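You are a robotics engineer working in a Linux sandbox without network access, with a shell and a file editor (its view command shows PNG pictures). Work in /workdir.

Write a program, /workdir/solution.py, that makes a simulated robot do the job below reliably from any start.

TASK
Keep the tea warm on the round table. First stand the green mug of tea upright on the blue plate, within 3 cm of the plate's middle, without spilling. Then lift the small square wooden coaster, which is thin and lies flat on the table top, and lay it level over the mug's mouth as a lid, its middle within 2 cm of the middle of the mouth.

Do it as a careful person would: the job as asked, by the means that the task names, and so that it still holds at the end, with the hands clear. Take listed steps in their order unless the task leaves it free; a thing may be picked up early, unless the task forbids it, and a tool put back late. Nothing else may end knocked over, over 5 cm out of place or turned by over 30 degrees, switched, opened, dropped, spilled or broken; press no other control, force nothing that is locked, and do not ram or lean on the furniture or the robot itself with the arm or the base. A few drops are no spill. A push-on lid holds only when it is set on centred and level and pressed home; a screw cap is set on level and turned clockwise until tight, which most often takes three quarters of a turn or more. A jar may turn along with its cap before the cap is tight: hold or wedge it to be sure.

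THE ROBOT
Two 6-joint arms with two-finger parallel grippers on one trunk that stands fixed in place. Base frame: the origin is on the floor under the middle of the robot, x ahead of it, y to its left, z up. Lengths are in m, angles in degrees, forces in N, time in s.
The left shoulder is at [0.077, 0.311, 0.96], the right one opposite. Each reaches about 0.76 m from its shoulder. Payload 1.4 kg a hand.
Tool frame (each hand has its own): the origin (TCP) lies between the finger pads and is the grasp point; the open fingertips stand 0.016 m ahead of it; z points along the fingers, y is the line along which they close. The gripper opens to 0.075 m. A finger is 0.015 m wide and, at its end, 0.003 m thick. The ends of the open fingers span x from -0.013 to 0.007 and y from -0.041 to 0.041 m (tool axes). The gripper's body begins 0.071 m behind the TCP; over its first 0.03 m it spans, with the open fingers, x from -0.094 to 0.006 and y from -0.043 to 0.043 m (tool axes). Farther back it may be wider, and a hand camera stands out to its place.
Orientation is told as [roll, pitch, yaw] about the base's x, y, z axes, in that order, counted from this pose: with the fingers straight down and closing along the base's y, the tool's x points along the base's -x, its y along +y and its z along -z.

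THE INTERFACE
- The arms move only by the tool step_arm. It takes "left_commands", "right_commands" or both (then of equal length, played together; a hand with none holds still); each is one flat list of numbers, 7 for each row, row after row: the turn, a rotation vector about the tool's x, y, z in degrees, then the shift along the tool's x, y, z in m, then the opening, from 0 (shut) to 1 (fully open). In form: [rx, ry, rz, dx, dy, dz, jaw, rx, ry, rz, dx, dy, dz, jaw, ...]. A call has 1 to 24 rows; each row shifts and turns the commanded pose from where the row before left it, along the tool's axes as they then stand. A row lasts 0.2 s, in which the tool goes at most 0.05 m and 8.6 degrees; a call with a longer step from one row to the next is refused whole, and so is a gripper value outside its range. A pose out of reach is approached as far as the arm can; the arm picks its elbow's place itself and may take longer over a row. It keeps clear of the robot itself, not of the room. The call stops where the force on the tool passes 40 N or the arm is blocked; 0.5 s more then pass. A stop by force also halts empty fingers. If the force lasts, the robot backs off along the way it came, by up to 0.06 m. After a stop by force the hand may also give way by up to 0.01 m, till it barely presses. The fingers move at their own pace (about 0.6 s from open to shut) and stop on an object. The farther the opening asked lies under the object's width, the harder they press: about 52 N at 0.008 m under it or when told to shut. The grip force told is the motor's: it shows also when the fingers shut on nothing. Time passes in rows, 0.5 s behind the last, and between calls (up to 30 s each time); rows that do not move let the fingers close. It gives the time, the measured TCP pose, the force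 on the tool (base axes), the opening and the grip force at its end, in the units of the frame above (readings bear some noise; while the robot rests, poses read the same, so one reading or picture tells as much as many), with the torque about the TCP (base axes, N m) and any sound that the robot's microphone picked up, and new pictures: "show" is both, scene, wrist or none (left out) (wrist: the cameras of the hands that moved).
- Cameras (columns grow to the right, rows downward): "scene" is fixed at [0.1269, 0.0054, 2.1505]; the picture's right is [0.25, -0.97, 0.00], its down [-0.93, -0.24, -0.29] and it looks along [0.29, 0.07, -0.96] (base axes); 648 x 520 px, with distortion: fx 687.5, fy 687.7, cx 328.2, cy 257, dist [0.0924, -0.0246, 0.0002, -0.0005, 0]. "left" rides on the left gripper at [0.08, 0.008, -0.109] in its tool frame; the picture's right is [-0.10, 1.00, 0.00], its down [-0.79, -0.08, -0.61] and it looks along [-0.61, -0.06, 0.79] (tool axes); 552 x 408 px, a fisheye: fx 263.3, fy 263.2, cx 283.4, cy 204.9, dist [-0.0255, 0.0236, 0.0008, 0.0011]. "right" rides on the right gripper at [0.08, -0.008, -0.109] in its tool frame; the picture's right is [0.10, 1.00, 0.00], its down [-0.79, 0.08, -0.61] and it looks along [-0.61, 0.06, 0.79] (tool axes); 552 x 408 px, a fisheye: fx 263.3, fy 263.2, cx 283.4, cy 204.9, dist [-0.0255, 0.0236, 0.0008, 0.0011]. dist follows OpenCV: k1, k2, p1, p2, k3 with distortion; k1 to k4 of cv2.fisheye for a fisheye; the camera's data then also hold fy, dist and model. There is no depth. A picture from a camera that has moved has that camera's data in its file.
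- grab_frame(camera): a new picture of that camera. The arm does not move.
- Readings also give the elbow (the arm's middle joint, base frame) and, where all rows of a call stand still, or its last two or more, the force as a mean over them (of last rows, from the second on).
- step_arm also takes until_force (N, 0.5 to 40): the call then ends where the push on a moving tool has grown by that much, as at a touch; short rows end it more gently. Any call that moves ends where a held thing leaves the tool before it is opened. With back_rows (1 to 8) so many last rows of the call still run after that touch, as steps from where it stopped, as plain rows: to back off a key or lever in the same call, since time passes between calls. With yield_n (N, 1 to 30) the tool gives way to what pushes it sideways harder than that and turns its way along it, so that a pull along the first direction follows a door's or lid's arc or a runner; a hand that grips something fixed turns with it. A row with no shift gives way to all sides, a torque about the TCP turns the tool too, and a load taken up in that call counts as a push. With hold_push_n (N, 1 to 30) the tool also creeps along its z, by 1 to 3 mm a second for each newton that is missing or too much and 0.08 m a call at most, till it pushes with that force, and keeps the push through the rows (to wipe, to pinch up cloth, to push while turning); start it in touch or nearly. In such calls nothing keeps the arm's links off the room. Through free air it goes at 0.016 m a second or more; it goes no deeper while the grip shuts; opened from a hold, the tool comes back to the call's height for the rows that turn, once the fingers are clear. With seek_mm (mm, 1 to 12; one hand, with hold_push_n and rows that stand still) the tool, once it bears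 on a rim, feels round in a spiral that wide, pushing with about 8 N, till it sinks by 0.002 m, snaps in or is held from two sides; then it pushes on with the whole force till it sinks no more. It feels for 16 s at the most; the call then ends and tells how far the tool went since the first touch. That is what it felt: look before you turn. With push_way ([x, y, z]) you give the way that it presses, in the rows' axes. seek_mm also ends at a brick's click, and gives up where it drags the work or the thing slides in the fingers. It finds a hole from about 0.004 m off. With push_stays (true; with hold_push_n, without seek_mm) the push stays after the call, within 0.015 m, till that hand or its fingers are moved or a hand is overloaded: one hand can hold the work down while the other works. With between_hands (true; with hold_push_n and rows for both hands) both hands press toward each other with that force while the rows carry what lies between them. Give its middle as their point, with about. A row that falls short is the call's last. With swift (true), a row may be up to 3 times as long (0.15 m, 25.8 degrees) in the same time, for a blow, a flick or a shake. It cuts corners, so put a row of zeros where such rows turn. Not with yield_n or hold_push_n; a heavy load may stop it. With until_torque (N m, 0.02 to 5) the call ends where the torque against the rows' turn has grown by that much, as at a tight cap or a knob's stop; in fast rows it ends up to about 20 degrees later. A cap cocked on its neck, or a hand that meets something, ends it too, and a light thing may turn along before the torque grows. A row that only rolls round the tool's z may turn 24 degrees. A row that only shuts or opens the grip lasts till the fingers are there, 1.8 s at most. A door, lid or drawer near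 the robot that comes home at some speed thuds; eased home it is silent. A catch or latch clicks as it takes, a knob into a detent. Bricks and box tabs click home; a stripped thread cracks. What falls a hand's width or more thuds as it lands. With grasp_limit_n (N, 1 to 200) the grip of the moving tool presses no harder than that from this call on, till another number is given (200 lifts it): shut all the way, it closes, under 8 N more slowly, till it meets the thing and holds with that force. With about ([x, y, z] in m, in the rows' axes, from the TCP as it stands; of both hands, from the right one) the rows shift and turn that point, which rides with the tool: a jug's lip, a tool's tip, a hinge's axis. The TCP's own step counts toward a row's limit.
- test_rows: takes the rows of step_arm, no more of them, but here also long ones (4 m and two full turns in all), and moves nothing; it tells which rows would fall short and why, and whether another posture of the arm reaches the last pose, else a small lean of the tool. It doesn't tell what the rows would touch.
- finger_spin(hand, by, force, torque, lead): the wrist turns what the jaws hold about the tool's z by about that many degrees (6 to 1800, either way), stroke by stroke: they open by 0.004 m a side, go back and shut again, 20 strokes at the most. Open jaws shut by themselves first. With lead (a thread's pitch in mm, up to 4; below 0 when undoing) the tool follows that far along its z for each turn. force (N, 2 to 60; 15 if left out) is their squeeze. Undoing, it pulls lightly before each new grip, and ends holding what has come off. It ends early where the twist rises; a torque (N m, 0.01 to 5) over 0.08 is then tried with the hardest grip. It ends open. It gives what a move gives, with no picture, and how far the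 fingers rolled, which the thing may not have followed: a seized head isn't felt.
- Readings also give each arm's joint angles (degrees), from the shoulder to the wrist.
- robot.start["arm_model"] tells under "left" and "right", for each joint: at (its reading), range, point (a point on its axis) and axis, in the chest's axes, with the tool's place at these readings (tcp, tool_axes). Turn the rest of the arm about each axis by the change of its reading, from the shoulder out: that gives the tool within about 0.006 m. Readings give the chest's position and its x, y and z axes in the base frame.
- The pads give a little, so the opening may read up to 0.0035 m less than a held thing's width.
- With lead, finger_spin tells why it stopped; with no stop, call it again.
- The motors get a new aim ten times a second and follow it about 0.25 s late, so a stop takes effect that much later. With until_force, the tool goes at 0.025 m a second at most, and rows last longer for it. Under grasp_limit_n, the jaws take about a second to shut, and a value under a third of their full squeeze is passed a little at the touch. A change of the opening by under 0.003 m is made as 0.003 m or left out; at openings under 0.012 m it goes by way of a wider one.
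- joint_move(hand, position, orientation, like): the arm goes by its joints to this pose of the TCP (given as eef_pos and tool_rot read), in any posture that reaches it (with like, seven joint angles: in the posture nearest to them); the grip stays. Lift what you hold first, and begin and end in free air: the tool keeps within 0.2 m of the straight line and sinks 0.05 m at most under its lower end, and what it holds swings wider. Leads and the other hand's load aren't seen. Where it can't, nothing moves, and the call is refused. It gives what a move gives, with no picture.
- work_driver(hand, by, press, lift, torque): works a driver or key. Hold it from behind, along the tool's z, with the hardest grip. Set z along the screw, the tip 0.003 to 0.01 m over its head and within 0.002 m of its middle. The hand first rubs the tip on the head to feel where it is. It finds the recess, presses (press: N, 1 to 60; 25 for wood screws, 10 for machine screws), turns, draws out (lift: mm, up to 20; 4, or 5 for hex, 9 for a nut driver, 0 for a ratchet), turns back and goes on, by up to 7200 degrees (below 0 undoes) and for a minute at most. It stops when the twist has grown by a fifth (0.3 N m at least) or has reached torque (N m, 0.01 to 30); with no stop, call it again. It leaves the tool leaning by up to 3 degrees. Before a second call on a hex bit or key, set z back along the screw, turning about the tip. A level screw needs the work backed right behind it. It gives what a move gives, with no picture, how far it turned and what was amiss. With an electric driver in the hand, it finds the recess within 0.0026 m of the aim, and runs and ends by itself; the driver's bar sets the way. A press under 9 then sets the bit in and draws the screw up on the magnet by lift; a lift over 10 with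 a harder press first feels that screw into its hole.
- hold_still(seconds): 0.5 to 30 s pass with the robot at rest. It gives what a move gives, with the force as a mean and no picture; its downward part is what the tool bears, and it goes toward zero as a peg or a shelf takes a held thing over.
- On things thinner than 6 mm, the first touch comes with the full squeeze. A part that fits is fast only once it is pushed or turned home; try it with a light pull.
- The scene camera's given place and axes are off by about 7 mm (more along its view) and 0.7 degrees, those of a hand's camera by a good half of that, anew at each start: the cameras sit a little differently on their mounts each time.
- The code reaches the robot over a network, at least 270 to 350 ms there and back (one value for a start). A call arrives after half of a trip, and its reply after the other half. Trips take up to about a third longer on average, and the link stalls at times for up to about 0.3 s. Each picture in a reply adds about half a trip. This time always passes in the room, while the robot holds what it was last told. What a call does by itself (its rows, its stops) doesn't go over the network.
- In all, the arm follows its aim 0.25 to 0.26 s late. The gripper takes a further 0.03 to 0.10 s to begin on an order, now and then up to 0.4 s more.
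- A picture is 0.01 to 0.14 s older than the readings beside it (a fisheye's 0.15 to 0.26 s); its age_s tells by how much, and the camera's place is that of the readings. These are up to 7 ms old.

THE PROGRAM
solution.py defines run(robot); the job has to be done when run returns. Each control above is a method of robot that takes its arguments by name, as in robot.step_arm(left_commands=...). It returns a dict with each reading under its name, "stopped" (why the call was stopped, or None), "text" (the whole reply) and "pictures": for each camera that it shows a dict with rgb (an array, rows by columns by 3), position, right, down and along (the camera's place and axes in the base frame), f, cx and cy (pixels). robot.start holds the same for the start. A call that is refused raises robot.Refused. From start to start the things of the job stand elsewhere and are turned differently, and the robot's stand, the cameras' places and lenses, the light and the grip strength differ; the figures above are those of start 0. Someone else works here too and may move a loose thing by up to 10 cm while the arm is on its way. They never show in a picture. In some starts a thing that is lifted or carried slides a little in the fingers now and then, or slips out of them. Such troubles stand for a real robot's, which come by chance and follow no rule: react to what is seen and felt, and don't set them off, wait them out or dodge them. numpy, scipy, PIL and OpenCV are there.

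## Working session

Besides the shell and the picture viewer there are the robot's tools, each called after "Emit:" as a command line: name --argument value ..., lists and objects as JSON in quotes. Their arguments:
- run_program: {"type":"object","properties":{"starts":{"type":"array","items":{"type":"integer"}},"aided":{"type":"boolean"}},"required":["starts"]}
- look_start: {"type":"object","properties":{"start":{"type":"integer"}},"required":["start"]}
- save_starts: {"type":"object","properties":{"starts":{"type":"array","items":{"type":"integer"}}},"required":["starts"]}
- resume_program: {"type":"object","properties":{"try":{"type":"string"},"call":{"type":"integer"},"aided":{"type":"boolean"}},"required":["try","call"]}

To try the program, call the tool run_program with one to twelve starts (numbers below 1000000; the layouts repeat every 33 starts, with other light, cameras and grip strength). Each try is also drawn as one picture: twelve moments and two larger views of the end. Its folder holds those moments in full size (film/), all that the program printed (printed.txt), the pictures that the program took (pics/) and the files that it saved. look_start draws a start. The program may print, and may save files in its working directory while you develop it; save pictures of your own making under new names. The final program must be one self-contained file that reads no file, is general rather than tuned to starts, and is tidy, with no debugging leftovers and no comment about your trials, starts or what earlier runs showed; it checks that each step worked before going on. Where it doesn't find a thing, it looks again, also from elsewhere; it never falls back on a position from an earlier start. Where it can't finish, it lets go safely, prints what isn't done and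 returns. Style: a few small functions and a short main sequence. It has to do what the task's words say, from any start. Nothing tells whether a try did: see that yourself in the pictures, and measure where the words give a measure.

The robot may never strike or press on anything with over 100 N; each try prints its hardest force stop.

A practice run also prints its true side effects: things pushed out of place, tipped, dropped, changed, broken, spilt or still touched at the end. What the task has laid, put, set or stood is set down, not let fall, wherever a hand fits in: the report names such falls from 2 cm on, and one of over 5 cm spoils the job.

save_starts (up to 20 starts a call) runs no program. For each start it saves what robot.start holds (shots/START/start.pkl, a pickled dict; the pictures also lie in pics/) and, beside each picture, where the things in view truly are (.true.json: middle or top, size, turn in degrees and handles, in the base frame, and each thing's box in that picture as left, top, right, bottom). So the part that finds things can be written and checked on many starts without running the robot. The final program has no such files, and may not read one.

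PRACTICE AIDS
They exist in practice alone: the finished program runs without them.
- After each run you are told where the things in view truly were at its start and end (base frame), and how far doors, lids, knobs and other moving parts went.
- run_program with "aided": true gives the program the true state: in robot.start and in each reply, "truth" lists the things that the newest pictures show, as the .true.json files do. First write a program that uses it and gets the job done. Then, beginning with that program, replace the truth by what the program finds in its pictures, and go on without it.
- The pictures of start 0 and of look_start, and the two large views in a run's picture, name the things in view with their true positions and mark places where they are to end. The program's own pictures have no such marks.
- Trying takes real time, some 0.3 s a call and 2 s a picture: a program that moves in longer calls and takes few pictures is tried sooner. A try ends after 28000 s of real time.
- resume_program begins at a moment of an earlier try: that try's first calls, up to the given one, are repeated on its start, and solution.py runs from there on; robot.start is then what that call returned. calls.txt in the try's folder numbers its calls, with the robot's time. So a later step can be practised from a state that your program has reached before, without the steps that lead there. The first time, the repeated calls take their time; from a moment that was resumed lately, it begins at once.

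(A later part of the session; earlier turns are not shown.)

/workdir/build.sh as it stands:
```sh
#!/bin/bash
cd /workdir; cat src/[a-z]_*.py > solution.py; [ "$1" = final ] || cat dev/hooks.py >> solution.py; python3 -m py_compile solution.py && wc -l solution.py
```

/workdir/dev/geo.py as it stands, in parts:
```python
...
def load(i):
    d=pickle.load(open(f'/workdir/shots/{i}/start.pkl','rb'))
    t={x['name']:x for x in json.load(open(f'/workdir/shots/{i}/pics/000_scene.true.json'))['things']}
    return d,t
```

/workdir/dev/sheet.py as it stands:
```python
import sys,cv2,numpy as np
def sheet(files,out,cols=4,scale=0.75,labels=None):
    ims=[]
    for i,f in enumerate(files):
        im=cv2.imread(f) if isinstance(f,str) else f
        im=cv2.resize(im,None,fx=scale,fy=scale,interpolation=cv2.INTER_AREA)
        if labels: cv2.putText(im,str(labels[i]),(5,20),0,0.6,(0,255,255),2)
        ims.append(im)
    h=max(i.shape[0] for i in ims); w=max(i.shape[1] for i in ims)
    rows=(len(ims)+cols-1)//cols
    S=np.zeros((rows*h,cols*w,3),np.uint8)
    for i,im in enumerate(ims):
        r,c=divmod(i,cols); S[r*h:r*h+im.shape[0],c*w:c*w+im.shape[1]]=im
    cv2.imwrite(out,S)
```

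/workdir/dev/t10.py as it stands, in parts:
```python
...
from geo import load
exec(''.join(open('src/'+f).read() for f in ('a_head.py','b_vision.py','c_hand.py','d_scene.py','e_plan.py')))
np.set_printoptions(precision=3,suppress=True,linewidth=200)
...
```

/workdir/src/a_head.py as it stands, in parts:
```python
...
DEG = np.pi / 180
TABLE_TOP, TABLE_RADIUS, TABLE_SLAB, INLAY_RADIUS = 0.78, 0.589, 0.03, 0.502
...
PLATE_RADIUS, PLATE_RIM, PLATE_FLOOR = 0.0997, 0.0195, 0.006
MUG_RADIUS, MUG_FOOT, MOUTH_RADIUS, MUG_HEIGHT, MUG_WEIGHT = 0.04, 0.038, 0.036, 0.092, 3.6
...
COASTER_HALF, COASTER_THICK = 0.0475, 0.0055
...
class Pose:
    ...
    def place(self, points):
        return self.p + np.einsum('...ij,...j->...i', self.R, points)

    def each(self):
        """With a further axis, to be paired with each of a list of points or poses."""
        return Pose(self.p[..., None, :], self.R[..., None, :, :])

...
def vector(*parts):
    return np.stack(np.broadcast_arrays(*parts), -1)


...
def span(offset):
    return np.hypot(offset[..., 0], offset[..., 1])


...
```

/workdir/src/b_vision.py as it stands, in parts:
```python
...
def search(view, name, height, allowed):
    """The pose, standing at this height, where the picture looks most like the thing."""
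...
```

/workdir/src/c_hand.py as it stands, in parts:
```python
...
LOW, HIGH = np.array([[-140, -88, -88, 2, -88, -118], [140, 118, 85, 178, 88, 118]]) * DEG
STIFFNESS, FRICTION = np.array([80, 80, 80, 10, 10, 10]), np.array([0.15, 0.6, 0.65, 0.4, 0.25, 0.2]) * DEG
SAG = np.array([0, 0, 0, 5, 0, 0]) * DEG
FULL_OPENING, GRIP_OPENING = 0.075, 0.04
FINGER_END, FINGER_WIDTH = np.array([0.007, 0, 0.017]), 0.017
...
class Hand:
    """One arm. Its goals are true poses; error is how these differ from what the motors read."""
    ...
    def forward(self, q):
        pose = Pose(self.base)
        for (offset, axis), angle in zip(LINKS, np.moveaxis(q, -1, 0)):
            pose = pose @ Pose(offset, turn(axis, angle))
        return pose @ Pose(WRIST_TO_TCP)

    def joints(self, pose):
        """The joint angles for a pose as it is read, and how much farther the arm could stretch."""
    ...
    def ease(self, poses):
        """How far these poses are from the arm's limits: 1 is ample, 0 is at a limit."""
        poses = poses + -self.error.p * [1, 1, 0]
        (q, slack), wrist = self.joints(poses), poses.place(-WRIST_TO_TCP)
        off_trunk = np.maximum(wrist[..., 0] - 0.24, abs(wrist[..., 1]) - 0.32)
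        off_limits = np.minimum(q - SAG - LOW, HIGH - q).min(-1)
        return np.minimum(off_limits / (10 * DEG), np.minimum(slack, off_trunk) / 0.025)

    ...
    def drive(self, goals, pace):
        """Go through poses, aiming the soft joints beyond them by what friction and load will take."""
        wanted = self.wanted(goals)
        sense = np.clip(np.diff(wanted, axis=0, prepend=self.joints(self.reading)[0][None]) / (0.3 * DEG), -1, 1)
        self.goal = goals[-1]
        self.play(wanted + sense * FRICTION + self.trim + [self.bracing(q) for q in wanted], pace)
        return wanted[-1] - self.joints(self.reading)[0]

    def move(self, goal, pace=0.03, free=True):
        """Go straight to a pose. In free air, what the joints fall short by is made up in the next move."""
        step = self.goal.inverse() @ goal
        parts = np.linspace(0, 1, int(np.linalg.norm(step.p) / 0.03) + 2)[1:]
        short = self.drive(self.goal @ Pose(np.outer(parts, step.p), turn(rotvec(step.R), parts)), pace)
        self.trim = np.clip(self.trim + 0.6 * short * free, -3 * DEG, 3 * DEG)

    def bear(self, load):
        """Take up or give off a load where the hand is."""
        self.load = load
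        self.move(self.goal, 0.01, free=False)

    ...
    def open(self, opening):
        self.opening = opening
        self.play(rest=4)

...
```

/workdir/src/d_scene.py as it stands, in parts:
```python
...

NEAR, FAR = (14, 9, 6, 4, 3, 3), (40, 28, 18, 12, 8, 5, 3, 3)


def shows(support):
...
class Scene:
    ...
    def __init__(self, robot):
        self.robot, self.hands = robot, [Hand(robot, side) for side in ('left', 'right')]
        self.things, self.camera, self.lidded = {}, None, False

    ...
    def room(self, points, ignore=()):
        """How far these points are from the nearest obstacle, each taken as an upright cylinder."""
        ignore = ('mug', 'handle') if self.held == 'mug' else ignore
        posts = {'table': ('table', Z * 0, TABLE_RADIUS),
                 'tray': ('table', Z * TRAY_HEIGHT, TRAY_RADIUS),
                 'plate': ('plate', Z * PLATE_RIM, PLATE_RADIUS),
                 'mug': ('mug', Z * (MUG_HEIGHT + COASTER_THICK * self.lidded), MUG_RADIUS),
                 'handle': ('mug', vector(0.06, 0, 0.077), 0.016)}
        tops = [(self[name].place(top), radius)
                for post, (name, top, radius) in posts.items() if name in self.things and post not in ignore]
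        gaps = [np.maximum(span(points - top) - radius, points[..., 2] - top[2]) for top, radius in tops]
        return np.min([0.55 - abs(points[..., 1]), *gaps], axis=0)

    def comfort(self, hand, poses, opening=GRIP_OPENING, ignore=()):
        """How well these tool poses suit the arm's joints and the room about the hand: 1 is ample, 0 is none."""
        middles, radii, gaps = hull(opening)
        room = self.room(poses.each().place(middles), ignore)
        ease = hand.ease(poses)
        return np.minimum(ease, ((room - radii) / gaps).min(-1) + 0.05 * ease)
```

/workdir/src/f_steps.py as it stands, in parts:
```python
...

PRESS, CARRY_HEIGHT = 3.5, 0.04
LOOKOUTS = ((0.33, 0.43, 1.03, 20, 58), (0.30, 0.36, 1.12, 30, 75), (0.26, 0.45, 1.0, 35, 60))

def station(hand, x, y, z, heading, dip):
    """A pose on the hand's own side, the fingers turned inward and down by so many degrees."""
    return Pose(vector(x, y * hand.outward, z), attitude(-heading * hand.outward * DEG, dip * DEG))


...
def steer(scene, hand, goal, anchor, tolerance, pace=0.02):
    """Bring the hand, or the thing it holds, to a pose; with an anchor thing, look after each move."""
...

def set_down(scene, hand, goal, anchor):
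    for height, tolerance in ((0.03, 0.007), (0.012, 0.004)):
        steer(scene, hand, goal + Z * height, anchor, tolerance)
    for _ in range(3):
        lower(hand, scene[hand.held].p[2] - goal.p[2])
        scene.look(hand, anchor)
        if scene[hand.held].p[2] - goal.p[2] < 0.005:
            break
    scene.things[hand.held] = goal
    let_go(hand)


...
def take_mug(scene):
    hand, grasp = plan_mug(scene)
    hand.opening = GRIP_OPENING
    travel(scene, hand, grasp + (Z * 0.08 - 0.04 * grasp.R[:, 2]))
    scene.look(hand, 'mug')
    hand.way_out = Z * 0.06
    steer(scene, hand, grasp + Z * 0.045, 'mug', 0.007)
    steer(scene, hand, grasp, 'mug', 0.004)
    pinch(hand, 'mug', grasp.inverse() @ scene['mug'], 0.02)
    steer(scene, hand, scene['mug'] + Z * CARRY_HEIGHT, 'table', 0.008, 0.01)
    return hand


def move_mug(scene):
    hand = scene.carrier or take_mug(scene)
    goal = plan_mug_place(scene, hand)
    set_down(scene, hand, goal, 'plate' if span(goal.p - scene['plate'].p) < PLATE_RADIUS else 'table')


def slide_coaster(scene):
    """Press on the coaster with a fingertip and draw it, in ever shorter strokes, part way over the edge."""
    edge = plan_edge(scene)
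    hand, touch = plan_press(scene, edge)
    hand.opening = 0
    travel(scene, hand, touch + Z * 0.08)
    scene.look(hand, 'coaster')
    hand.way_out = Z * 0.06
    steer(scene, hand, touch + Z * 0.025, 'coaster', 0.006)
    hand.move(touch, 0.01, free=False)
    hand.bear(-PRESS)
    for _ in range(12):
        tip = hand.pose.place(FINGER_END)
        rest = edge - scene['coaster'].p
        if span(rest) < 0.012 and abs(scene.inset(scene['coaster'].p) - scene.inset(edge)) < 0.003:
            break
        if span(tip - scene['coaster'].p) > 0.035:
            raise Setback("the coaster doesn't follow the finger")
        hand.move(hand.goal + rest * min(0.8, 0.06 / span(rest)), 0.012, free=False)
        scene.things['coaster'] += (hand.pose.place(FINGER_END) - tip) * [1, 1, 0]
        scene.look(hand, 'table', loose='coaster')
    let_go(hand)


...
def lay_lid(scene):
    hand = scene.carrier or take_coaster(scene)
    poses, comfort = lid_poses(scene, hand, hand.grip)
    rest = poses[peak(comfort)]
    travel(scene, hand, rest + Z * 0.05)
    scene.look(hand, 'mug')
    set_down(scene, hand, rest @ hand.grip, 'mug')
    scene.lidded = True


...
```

View /workdir/dev/a.png

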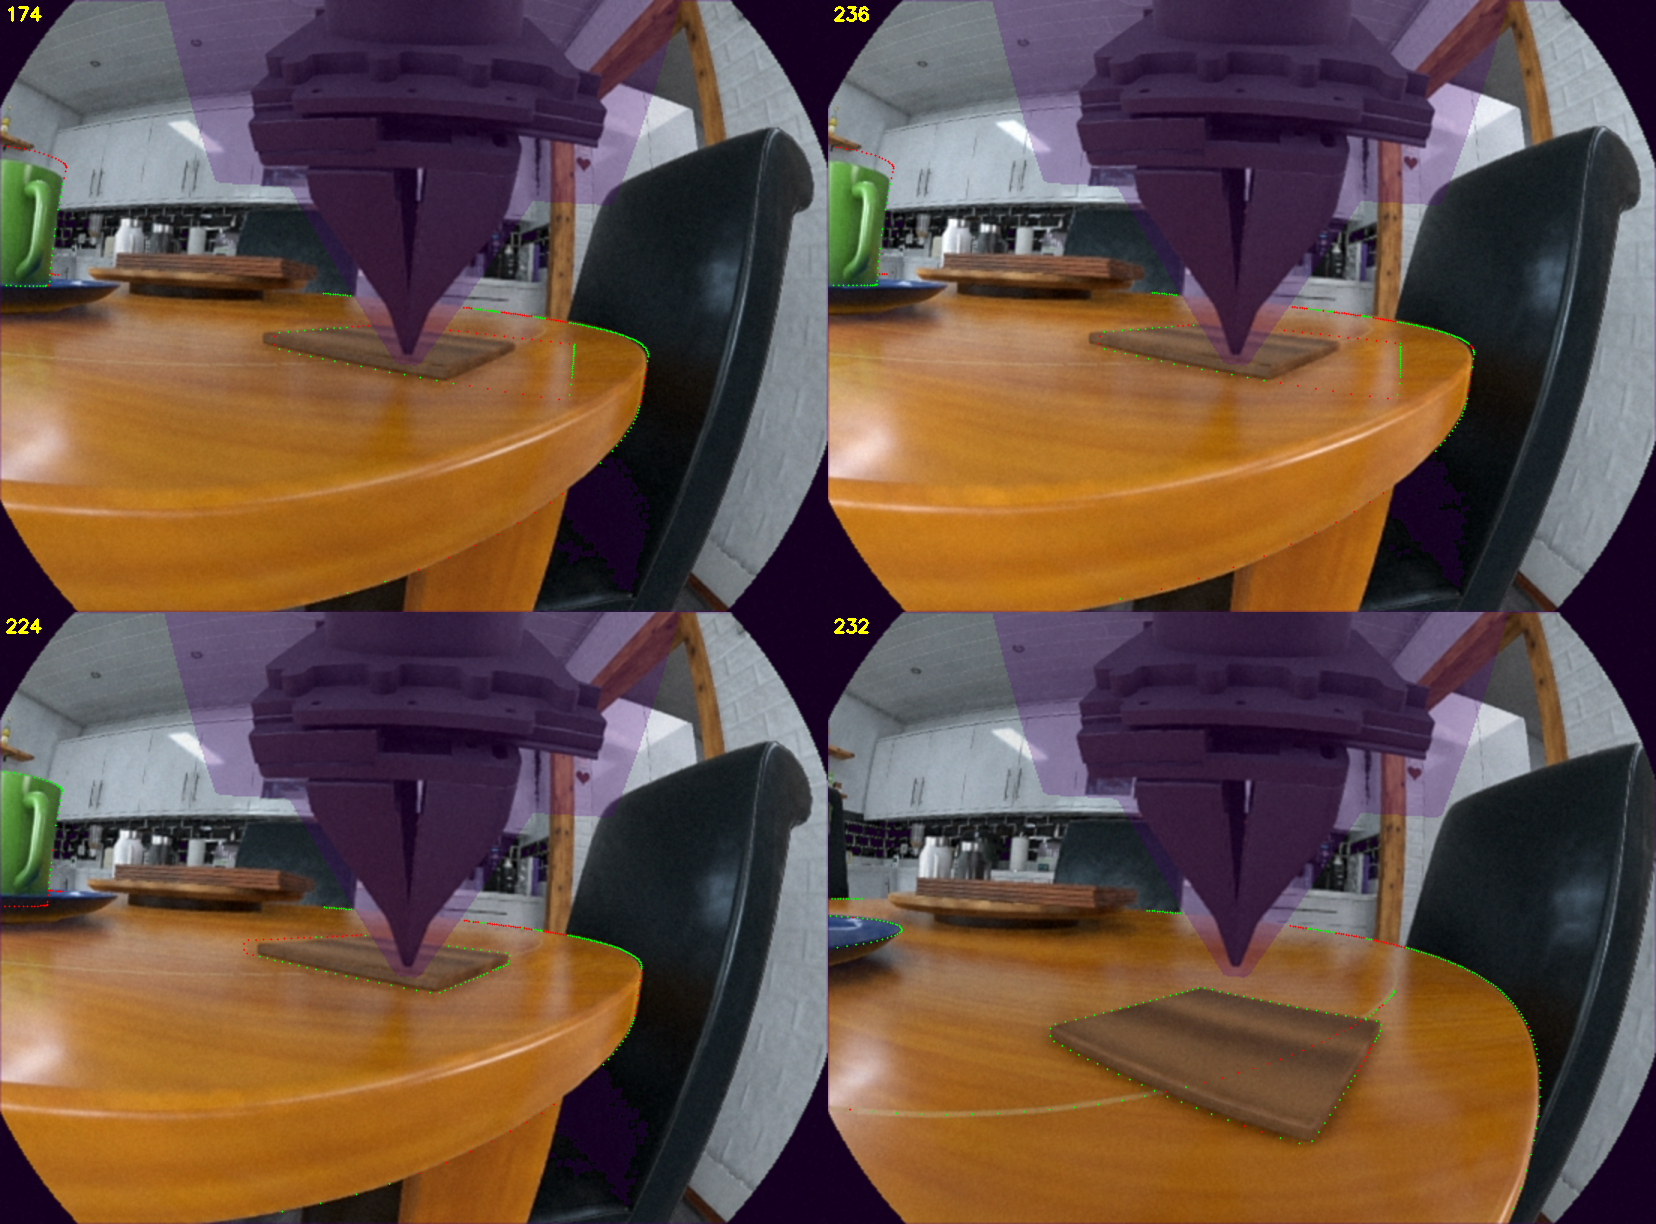

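```bash
cd /workdir; cat > dev/t22.py <<'E'
import sys; sys.path.insert(0,'/workdir/dev')
from lib import *
np.set_printoptions(precision=2)
M=[]
for d in sorted(glob.glob('runs/%s_*'%(sys.argv[1] if sys.argv[1:] else '017'))):
    for m in pickle.load(open(d+'/moves.pkl','rb')):
        if len(m['aims']) and m['who']=='drive': m['run']=d[-2:]; M.append(m)
bins=[-200,-3,-1,-0.4,-0.1,0.1,0.4,1,3,200]
for name,sel in (('loaded',[m for m in M if m['load']>0 and m['held']]),('free',[m for m in M if m['load']==0 and not m['held']])):
    print(name,len(sel),'bins',bins)
    for j in range(5):
        dm=np.array([(m['m1']-m['m0'])[j] for m in sel])/DEG; r=np.array([(m['m1']-m['a1']+m['brace'])[j] for m in sel])/DEG
        print(' q%d brace %5.2f '%(j+1,np.mean([m['brace'][j] for m in sel])/DEG),' '.join('%5.2f±%.2f(%3d)'%(r[k].mean(),r[k].std(),k.sum()) if k.any() else ' '*15 for k in [(dm>a)&(dm<=b) for a,b in zip(bins,bins[1:])]))
E
python3 dev/t22.py; grep -A14 "take_mug/pinch/relax" runs/017_start11/printed.txt | head -16 | cut -c1-175 | grep -v look
```

```text
loaded 0 bins [-200, -3, -1, -0.4, -0.1, 0.1, 0.4, 1, 3, 200]
 q1 brace   nan                                                                                                                                                 
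 q2 brace   nan                                                                                                                                                 
 q3 brace   nan                                                                                                                                                 
 q4 brace   nan                                                                                                                                                 
 q5 brace   nan                                                                                                                                                 
free 0 bins [-200, -3, -1, -0.4, -0.1, 0.1, 0.4, 1, 3, 200]
 q1 brace   nan                                                                                                                                                 
 q2 brace   nan                                                                                                                                                 
 q3 brace   nan                                                                                                                                                 
 q4 brace   nan                                                                                                                                                 
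 q5 brace   nan                                                                                                                                                 
 15 t31 l take_mug/pinch/relax [664 175 861] miss [0 0 1] F [0.4, -0.4, -0.5] gap 0.0081 trim [0. 0. 0. 0. 0. 0.]  q [-13.5  48.4 -16.2  95.    3.   -2.7]
 16 t33 l bear/move/drive [664 174 862] miss [0 0 2] F [-7.5, 1.8, -4.1] gap 0.0081 trim [0. 0. 0. 0. 0. 0.]  q [-13.6  48.3 -16.2  94.9   3.   -2.8]
 17 t35 l steer/move/drive [664 174 894] miss [ -1   2 -10] F [0.4, 1.2, -7.4] gap 0.0081 trim [0. 0. 0. 0. 0. 0.]  q [-13.6  47.  -22.2 103.7   3.1  -2.7]
 19 t38 l steer/move/drive [668 174 909] miss [0 1 9] F [-5.0, 2.5, -3.7] gap 0.0081 trim [-0.1 -0.7  0.3 -0.4 -0.1  0. ]  q [-13.6  47.2 -25.9 105.6   3.6  -2.3]
 21 t41 l steer/move/drive [666 173 895] miss [-1  0 -5] F [-10.0, 2.1, -5.9] gap 0.0081 trim [-0.1  0.1 -0.4  0.2 -0.2  0.1]  q [-13.5  49.1 -27.1 106.7   3.1  -1.8]
 23 t48 l steer/move/drive [574 -67 897] miss [0 0 1] F [-11.1, 7.9, -6.5] gap 0.0081 trim [-0.1  0.  -0.7  0.2 -0.3 -0.1]  q [-37.3  53.9 -36.2 111.1   6.4  -3.2]
 25 t50 l steer/move/drive [572 -66 884] miss [ -2   1 -11] F [5.5, -3.3, -5.2] gap 0.0081 trim [-0.1 -0.1 -0.3 -0.1 -0.3 -0.1]  q [-38.1  53.7 -32.9 107.5   5.9  -4.9]
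 27 t53 l steer/move/drive [573 -64 890] miss [-1  1 -5] F [-1.4, 1.0, -5.2] gap 0.0081 trim [-0.  -0.5 -0.6 -0.  -0.3 -0.4]  q [-37.8  51.6 -29.8 104.8   5.6  -6. ]
 29 t56 l steer/move/drive [573 -67 880] miss [ 0 -1  3] F [-0.7, -0.6, -2.6] gap 0.0081 trim [-0.1 -0.7 -0.7 -0.1 -0.3 -0.4]  q [-37.7  51.8 -27.2 101.2   5.2  -6. ]
numpy/_core/fromnumeric.py:3860: RuntimeWarning: Mean of empty slice.
  return _methods._mean(a, axis=axis, dtype=dtype,
numpy/_core/_methods.py:144: RuntimeWarning: invalid value encountered in scalar divide
  ret = ret.dtype.type(ret / rcount)
```

```bash
cd /workdir; sed -i "s/m\['who'\]=='drive'/m['who'] in ('move','travel')/" dev/t22.py; python3 dev/t22.py 2>&1
```

```text
loaded 125 bins [-200, -3, -1, -0.4, -0.1, 0.1, 0.4, 1, 3, 200]
 q1 brace  0.00   0.18±0.10( 15)  0.20±0.03(  3)  0.14±0.01(  4)  0.12±0.14( 20)  0.04±0.10( 53) -0.04±0.12( 24) -0.21±0.10(  5) -0.13±0.00(  1)                
 q2 brace -1.56   0.93±0.60( 10)  1.38±0.19( 14)  0.97±0.79(  5)  0.39±0.86( 15) -0.07±0.55( 23) -0.69±0.41( 14) -0.81±0.25( 21) -0.57±0.22( 15) -0.64±0.22(  8)
 q3 brace -1.12   0.84±0.38( 29)  0.92±0.39( 16)  0.90±0.37(  6)  0.15±0.38(  8)  0.13±0.64( 15) -0.27±0.15(  2) -0.26±0.35(  6) -0.19±0.55( 30) -0.03±0.46( 13)
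 q4 brace -3.91   0.09±0.52( 18)  0.18±0.51( 31) -0.12±0.53(  5) -0.29±0.39( 14) -0.46±0.21(  8) -0.27±0.39(  2) -0.73±0.32(  3) -0.65±0.43( 15) -0.72±0.34( 29)
 q5 brace -0.34  -0.07±0.00(  1)  0.26±0.19( 12)  0.36±0.21(  8)  0.13±0.24( 31)  0.09±0.17( 31) -0.02±0.16( 15)  0.01±0.12(  9) -0.13±0.13(  7) -0.10±0.11( 11)
free 412 bins [-200, -3, -1, -0.4, -0.1, 0.1, 0.4, 1, 3, 200]
 q1 brace  0.00   0.15±0.22(119)  0.06±0.08(  8)  0.16±0.09(  5)  0.06±0.22( 23) -0.03±0.15(106) -0.20±0.20( 34) -0.10±0.08( 15) -0.16±0.08(  5) -0.11±0.19( 97)
 q2 brace  0.00   0.44±0.49(151)  0.89±0.48( 16)  0.97±0.00(  1)                 -0.11±0.34(  7)  0.22±0.72(  3) -0.65±0.46(  2) -0.73±0.37( 46) -0.37±0.56(186)
 q3 brace  0.00   0.27±0.60(184)  0.30±0.54( 28)                  0.94±0.00(  1)                 -0.08±0.56(  3) -0.27±0.58( 12) -0.32±0.37( 21) -0.21±0.44(163)
 q4 brace  0.00   0.31±0.46(247)  0.13±0.42( 12)  0.54±0.78(  3)  0.72±0.00(  1)  0.18±0.40(  2)                  0.96±0.68(  4)  0.90±0.79(  2) -0.14±0.48(141)
 q5 brace  0.00   0.26±0.21( 91)  0.09±0.20( 20)  0.11±0.19( 17) -0.01±0.22( 47) -0.03±0.21( 80) -0.18±0.37( 24) -0.31±0.23( 17) -0.18±0.18( 11) -0.40±0.26(105)
```

```bash
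cd /workdir; cat > dev/t23.py <<'E'
import sys; sys.path.insert(0,'/workdir/dev')
from lib import *
from geo import load
from scipy.optimize import minimize
np.set_printoptions(precision=2)
class R: pass
r=R(); r.start,T=load(0); H=Hand(r,'left')
S=[]
for d in sorted(glob.glob('runs/01[57-9]_*')+glob.glob('runs/02*')):
    ms=pickle.load(open(d+'/moves.pkl','rb'))
    for side in ('left','right'):
        seq=[]
        for m in ms:
            if m['side']!=side or not len(m['aims']): continue
            if 'pace' not in m: continue
            m['r']=(m['a1']-m['brace']-m['m1'])/DEG; m['dm']=(m['m1']-m['m0'])/DEG
            P=H.forward(m['m1']+1e-4*np.vstack([np.zeros(6),np.eye(6)])).p; m['J']=(P[1:]-P[0])/1e-4*DEG*1000
            m['use']=m['who']=='move' and m['load']>=0 and m['pace'] in (0.02,) or (m['who']=='move' and m['load']>0 and m['pace']==0.01 and abs(m['dm']).max()>0.8)
            seq.append(m)
        S.append(seq)
def ev(x,show=False):
    gc,gh,keep=x[:3]; F=np.r_[0.15,x[3:6],0.25,0.2]; FL=np.r_[0,x[6:9],0,0]; CL=np.r_[0,x[9:12],0,0]; C0=np.r_[0,x[12:15],0,0]
    E={0:[],1:[]}
    for seq in S:
        c=np.zeros(6); h=np.zeros(6)
        for m in seq:
            if m['who']=='travel' or not m['use'] and m['who']!='move': c=c*keep; continue
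            if not m['use']: continue
            L=m['load']>0; s=np.sign(m['dm'])*(abs(m['dm'])>0.1)
            half=F+FL*L+h; pred=C0+c+CL*L; e=m['r']-pred
            e=np.where(s!=0,e-s*half,np.sign(e)*np.maximum(abs(e)-half,0))
            E[int(L)].append(e@m['J'])
            c=c+gc*e; h=h+gh*e*np.where(s!=0,s,np.sign(e))
    if show: print({k:(len(v),np.sqrt(np.mean(np.square(v),0)),np.percentile(np.abs(v)[:,2],95)) for k,v in E.items()})
    return sum(np.mean(np.linalg.norm(v,axis=1)**2) for v in E.values())
x0=np.array([0.6,0,0,0.6,0.65,0.4,0,0,0,0,0,0,0,0,0]); ev(x0,True)
x1=x0.copy(); x1[:3]=0.4,0.3,0.5; ev(x1,True)
res=minimize(ev,x1,method='BFGS',options=dict(maxiter=25,eps=1e-3)); print(res.x); ev(res.x,True)
E
time python3 dev/t23.py
```

```text
{0: (176, array([1.99, 1.38, 3.61]), np.float64(7.93939994500048)), 1: (139, array([1.44, 1.19, 5.72]), np.float64(11.089227729210766))}
{0: (176, array([1.82, 1.38, 3.75]), np.float64(8.41083486735723)), 1: (139, array([1.32, 1.16, 5.43]), np.float64(10.733687377507632))}
[ 0.1   0.03  0.99  0.88  0.35  0.27 -0.06  0.2   0.11 -0.   -0.35  0.46 -0.3   0.03 -0.2 ]
{0: (176, array([1.41, 1.21, 2.88]), np.float64(5.622243062378817)), 1: (139, array([1.28, 1.14, 3.92]), np.float64(8.312412616885679))}
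real	0m6.150s
user	0m6.287s
sys	0m0.048s
```

```bash
cd /workdir; python3 - <<'E'
def sub(f, a, b, n=1):
    s=open('src/'+f).read(); assert s.count(a)>=1, (f,a); assert n!=1 or s.count(a)==1, (f,a,s.count(a)); open('src/'+f,'w').write(s.replace(a,b))
sub('c_hand.py', """STIFFNESS, FRICTION = np.array([80, 80, 80, 10, 10, 10]), np.array([0.15, 0.6, 0.65, 0.4, 0.25, 0.2]) * DEG
SAG = np.array([0, 0, 0, 5, 0, 0]) * DEG
""", """STIFFNESS, FRICTION = np.array([80, 80, 62, 11, 10, 10]), np.array([0.15, 0.85, 0.42, 0.32, 0.25, 0.2]) * DEG
DROOP, WRIST_SPARE = np.array([[0, 0.3, 0, 0.2, 0, 0], [0, 0, 0, 5, 0, 0]]) * DEG
""")
sub('c_hand.py', "q - SAG - LOW", "q - WRIST_SPARE - LOW")
sub('c_hand.py', "wanted + sense * FRICTION + self.trim +", "wanted + sense * FRICTION - DROOP + self.trim +")
sub('c_hand.py', "0.6 * short * free", "0.4 * short * free")
sub('d_scene.py', """                 'mug': ('mug', Z * (MUG_HEIGHT + COASTER_THICK * self.lidded), MUG_RADIUS),
                 'handle': ('mug', vector(0.06, 0, 0.077), 0.016)}
""", """                 'mug': ('mug', Z * MUG_HEIGHT, MUG_RADIUS),
                 'handle': ('mug', vector(0.06, 0, 0.077), 0.016),
                 'coaster': ('coaster', Z * COASTER_THICK, COASTER_HALF * np.sqrt(2))}
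""")
sub('d_scene.py', """        ignore = ('mug', 'handle') if self.held == 'mug' else ignore
""", """        ignore = {*ignore, self.held, 'handle' if self.held == 'mug' else None}
""")
sub('d_scene.py', "room = self.room(poses.each().place(middles), ignore)", "room = self.room(poses.each().place(middles), ('coaster', *ignore))")
sub('d_scene.py', "self.things, self.camera, self.lidded = {}, None, False", "self.things, self.camera, self.lidded, self.press = {}, None, False, FIRST_PRESS")
sub('d_scene.py', "NEAR, FAR = (14, 9, 6, 4, 3, 3), (40, 28, 18, 12, 8, 5, 3, 3)\n", "NEAR, FAR = (14, 9, 6, 4, 3, 3), (40, 28, 18, 12, 8, 5, 3, 3)\nFIRST_PRESS, HARDEST_PRESS = 5.0, 11.0\n")
sub('f_steps.py', "PRESS, CARRY_HEIGHT = 3.5, 0.04\nLOOKOUTS = ((0.33, 0.43, 1.03, 20, 58), (0.30, 0.36, 1.12, 30, 75), (0.26, 0.45, 1.0, 35, 60))",
 "CARRY_HEIGHT = PLATE_RIM + 0.013\nLOOKOUTS = ((0.33, 0.43, 1.03, 20, 58), (0.38, 0.37, 1.08, 35, 55), (0.30, 0.47, 0.99, 35, 55))")
sub('f_steps.py', """def set_down(scene, hand, goal, anchor):
    for height, tolerance in ((0.03, 0.007), (0.012, 0.004)):
        steer(scene, hand, goal + Z * height, anchor, tolerance)
""", """def set_down(scene, hand, goal, anchor, height, tolerance):
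    \"\"\"Bring the held thing over its goal at this height, lower it till it rests there, and let go.\"\"\"
    steer(scene, hand, goal + Z * height, anchor, 2 * tolerance)
    steer(scene, hand, goal + Z * 0.012, anchor, tolerance)
""")
sub('f_steps.py', "    scene.things[hand.held] = goal\n", "    scene.things[hand.held], scene.lidded = goal, hand.held == 'coaster'\n")
sub('f_steps.py', """    set_down(scene, hand, goal, 'plate' if span(goal.p - scene['plate'].p) < PLATE_RADIUS else 'table')
""", """    anchor = 'plate' if span(goal.p - scene['plate'].p) < PLATE_RADIUS else 'table'
    set_down(scene, hand, goal, anchor, TABLE_TOP + CARRY_HEIGHT - goal.p[2], 0.006)
""")
sub('f_steps.py', """    steer(scene, hand, scene['mug'] + Z * CARRY_HEIGHT, 'table', 0.008, 0.01)
""", """    steer(scene, hand, scene['mug'] + Z * (TABLE_TOP + CARRY_HEIGHT - scene['mug'].p[2]), 'table', 0.007, 0.01)
""")
sub('f_steps.py', """    set_down(scene, hand, rest @ hand.grip, 'mug')
    scene.lidded = True
""", """    set_down(scene, hand, rest @ hand.grip, 'mug', 0.03, 0.004)
""")
sub('f_steps.py', """    hand.bear(-PRESS)
""", """    hand.bear(-scene.press)
    scene.press = min(scene.press + 2, HARDEST_PRESS)
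""")
E
cat > dev/t24.py <<'E'
import sys; sys.path.insert(0,'/workdir/dev')
from lib import *
from geo import load
class R: pass
r=R(); r.start,T=load(0); H=Hand(r,'left')
for l in LOOKOUTS: print(l,H.ease(station(H,*l)),H.joints(station(H,*l))[0]/DEG)
E
python3 dev/t24.py; ./build.sh
cat > dev/rep.py <<'E'
"""summary of a batch from dev.txt"""
import sys,glob,re
for d in sorted(glob.glob('/workdir/runs/%03d_*'%int(sys.argv[1]))):
    L=open(d+'/dev.txt').read().split('\n'); print('==',d[14:])
    z=[]; 
    for l in L:
        m=re.search(r'held \[ *(-?\d+) +(-?\d+) +(\d+)\]',l)
        if m: z.append(str(int(m[3])-780))
        m=re.search(r'inset (-?[\d.]+)$',l)
        if m and ' table ' in l: z.append('i'+m[1].split('.')[0])
        if l.startswith('Setback'): z.append('['+l[9:]+']')
        if l.startswith('SURVEY'): z.append('|')
        if l.startswith(('Done','Not')): z.append(l[:8])
    print('  ',' '.join(z))
E
```

```text
(0.33, 0.43, 1.03, 20, 58) 2.2720461531560256 [ 33.6  -6.1  10.4 155.3 -25.2  49. ]
(0.38, 0.37, 1.08, 35, 55) 1.3103328409137296 [ 21.    1.5  -7.7 164.9 -28.4  50.5]
(0.3, 0.47, 0.99, 35, 55) 1.7182409518139643 [ 46.8   0.1  13.5 160.8 -34.6  80.1]
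1141 solution.py
```

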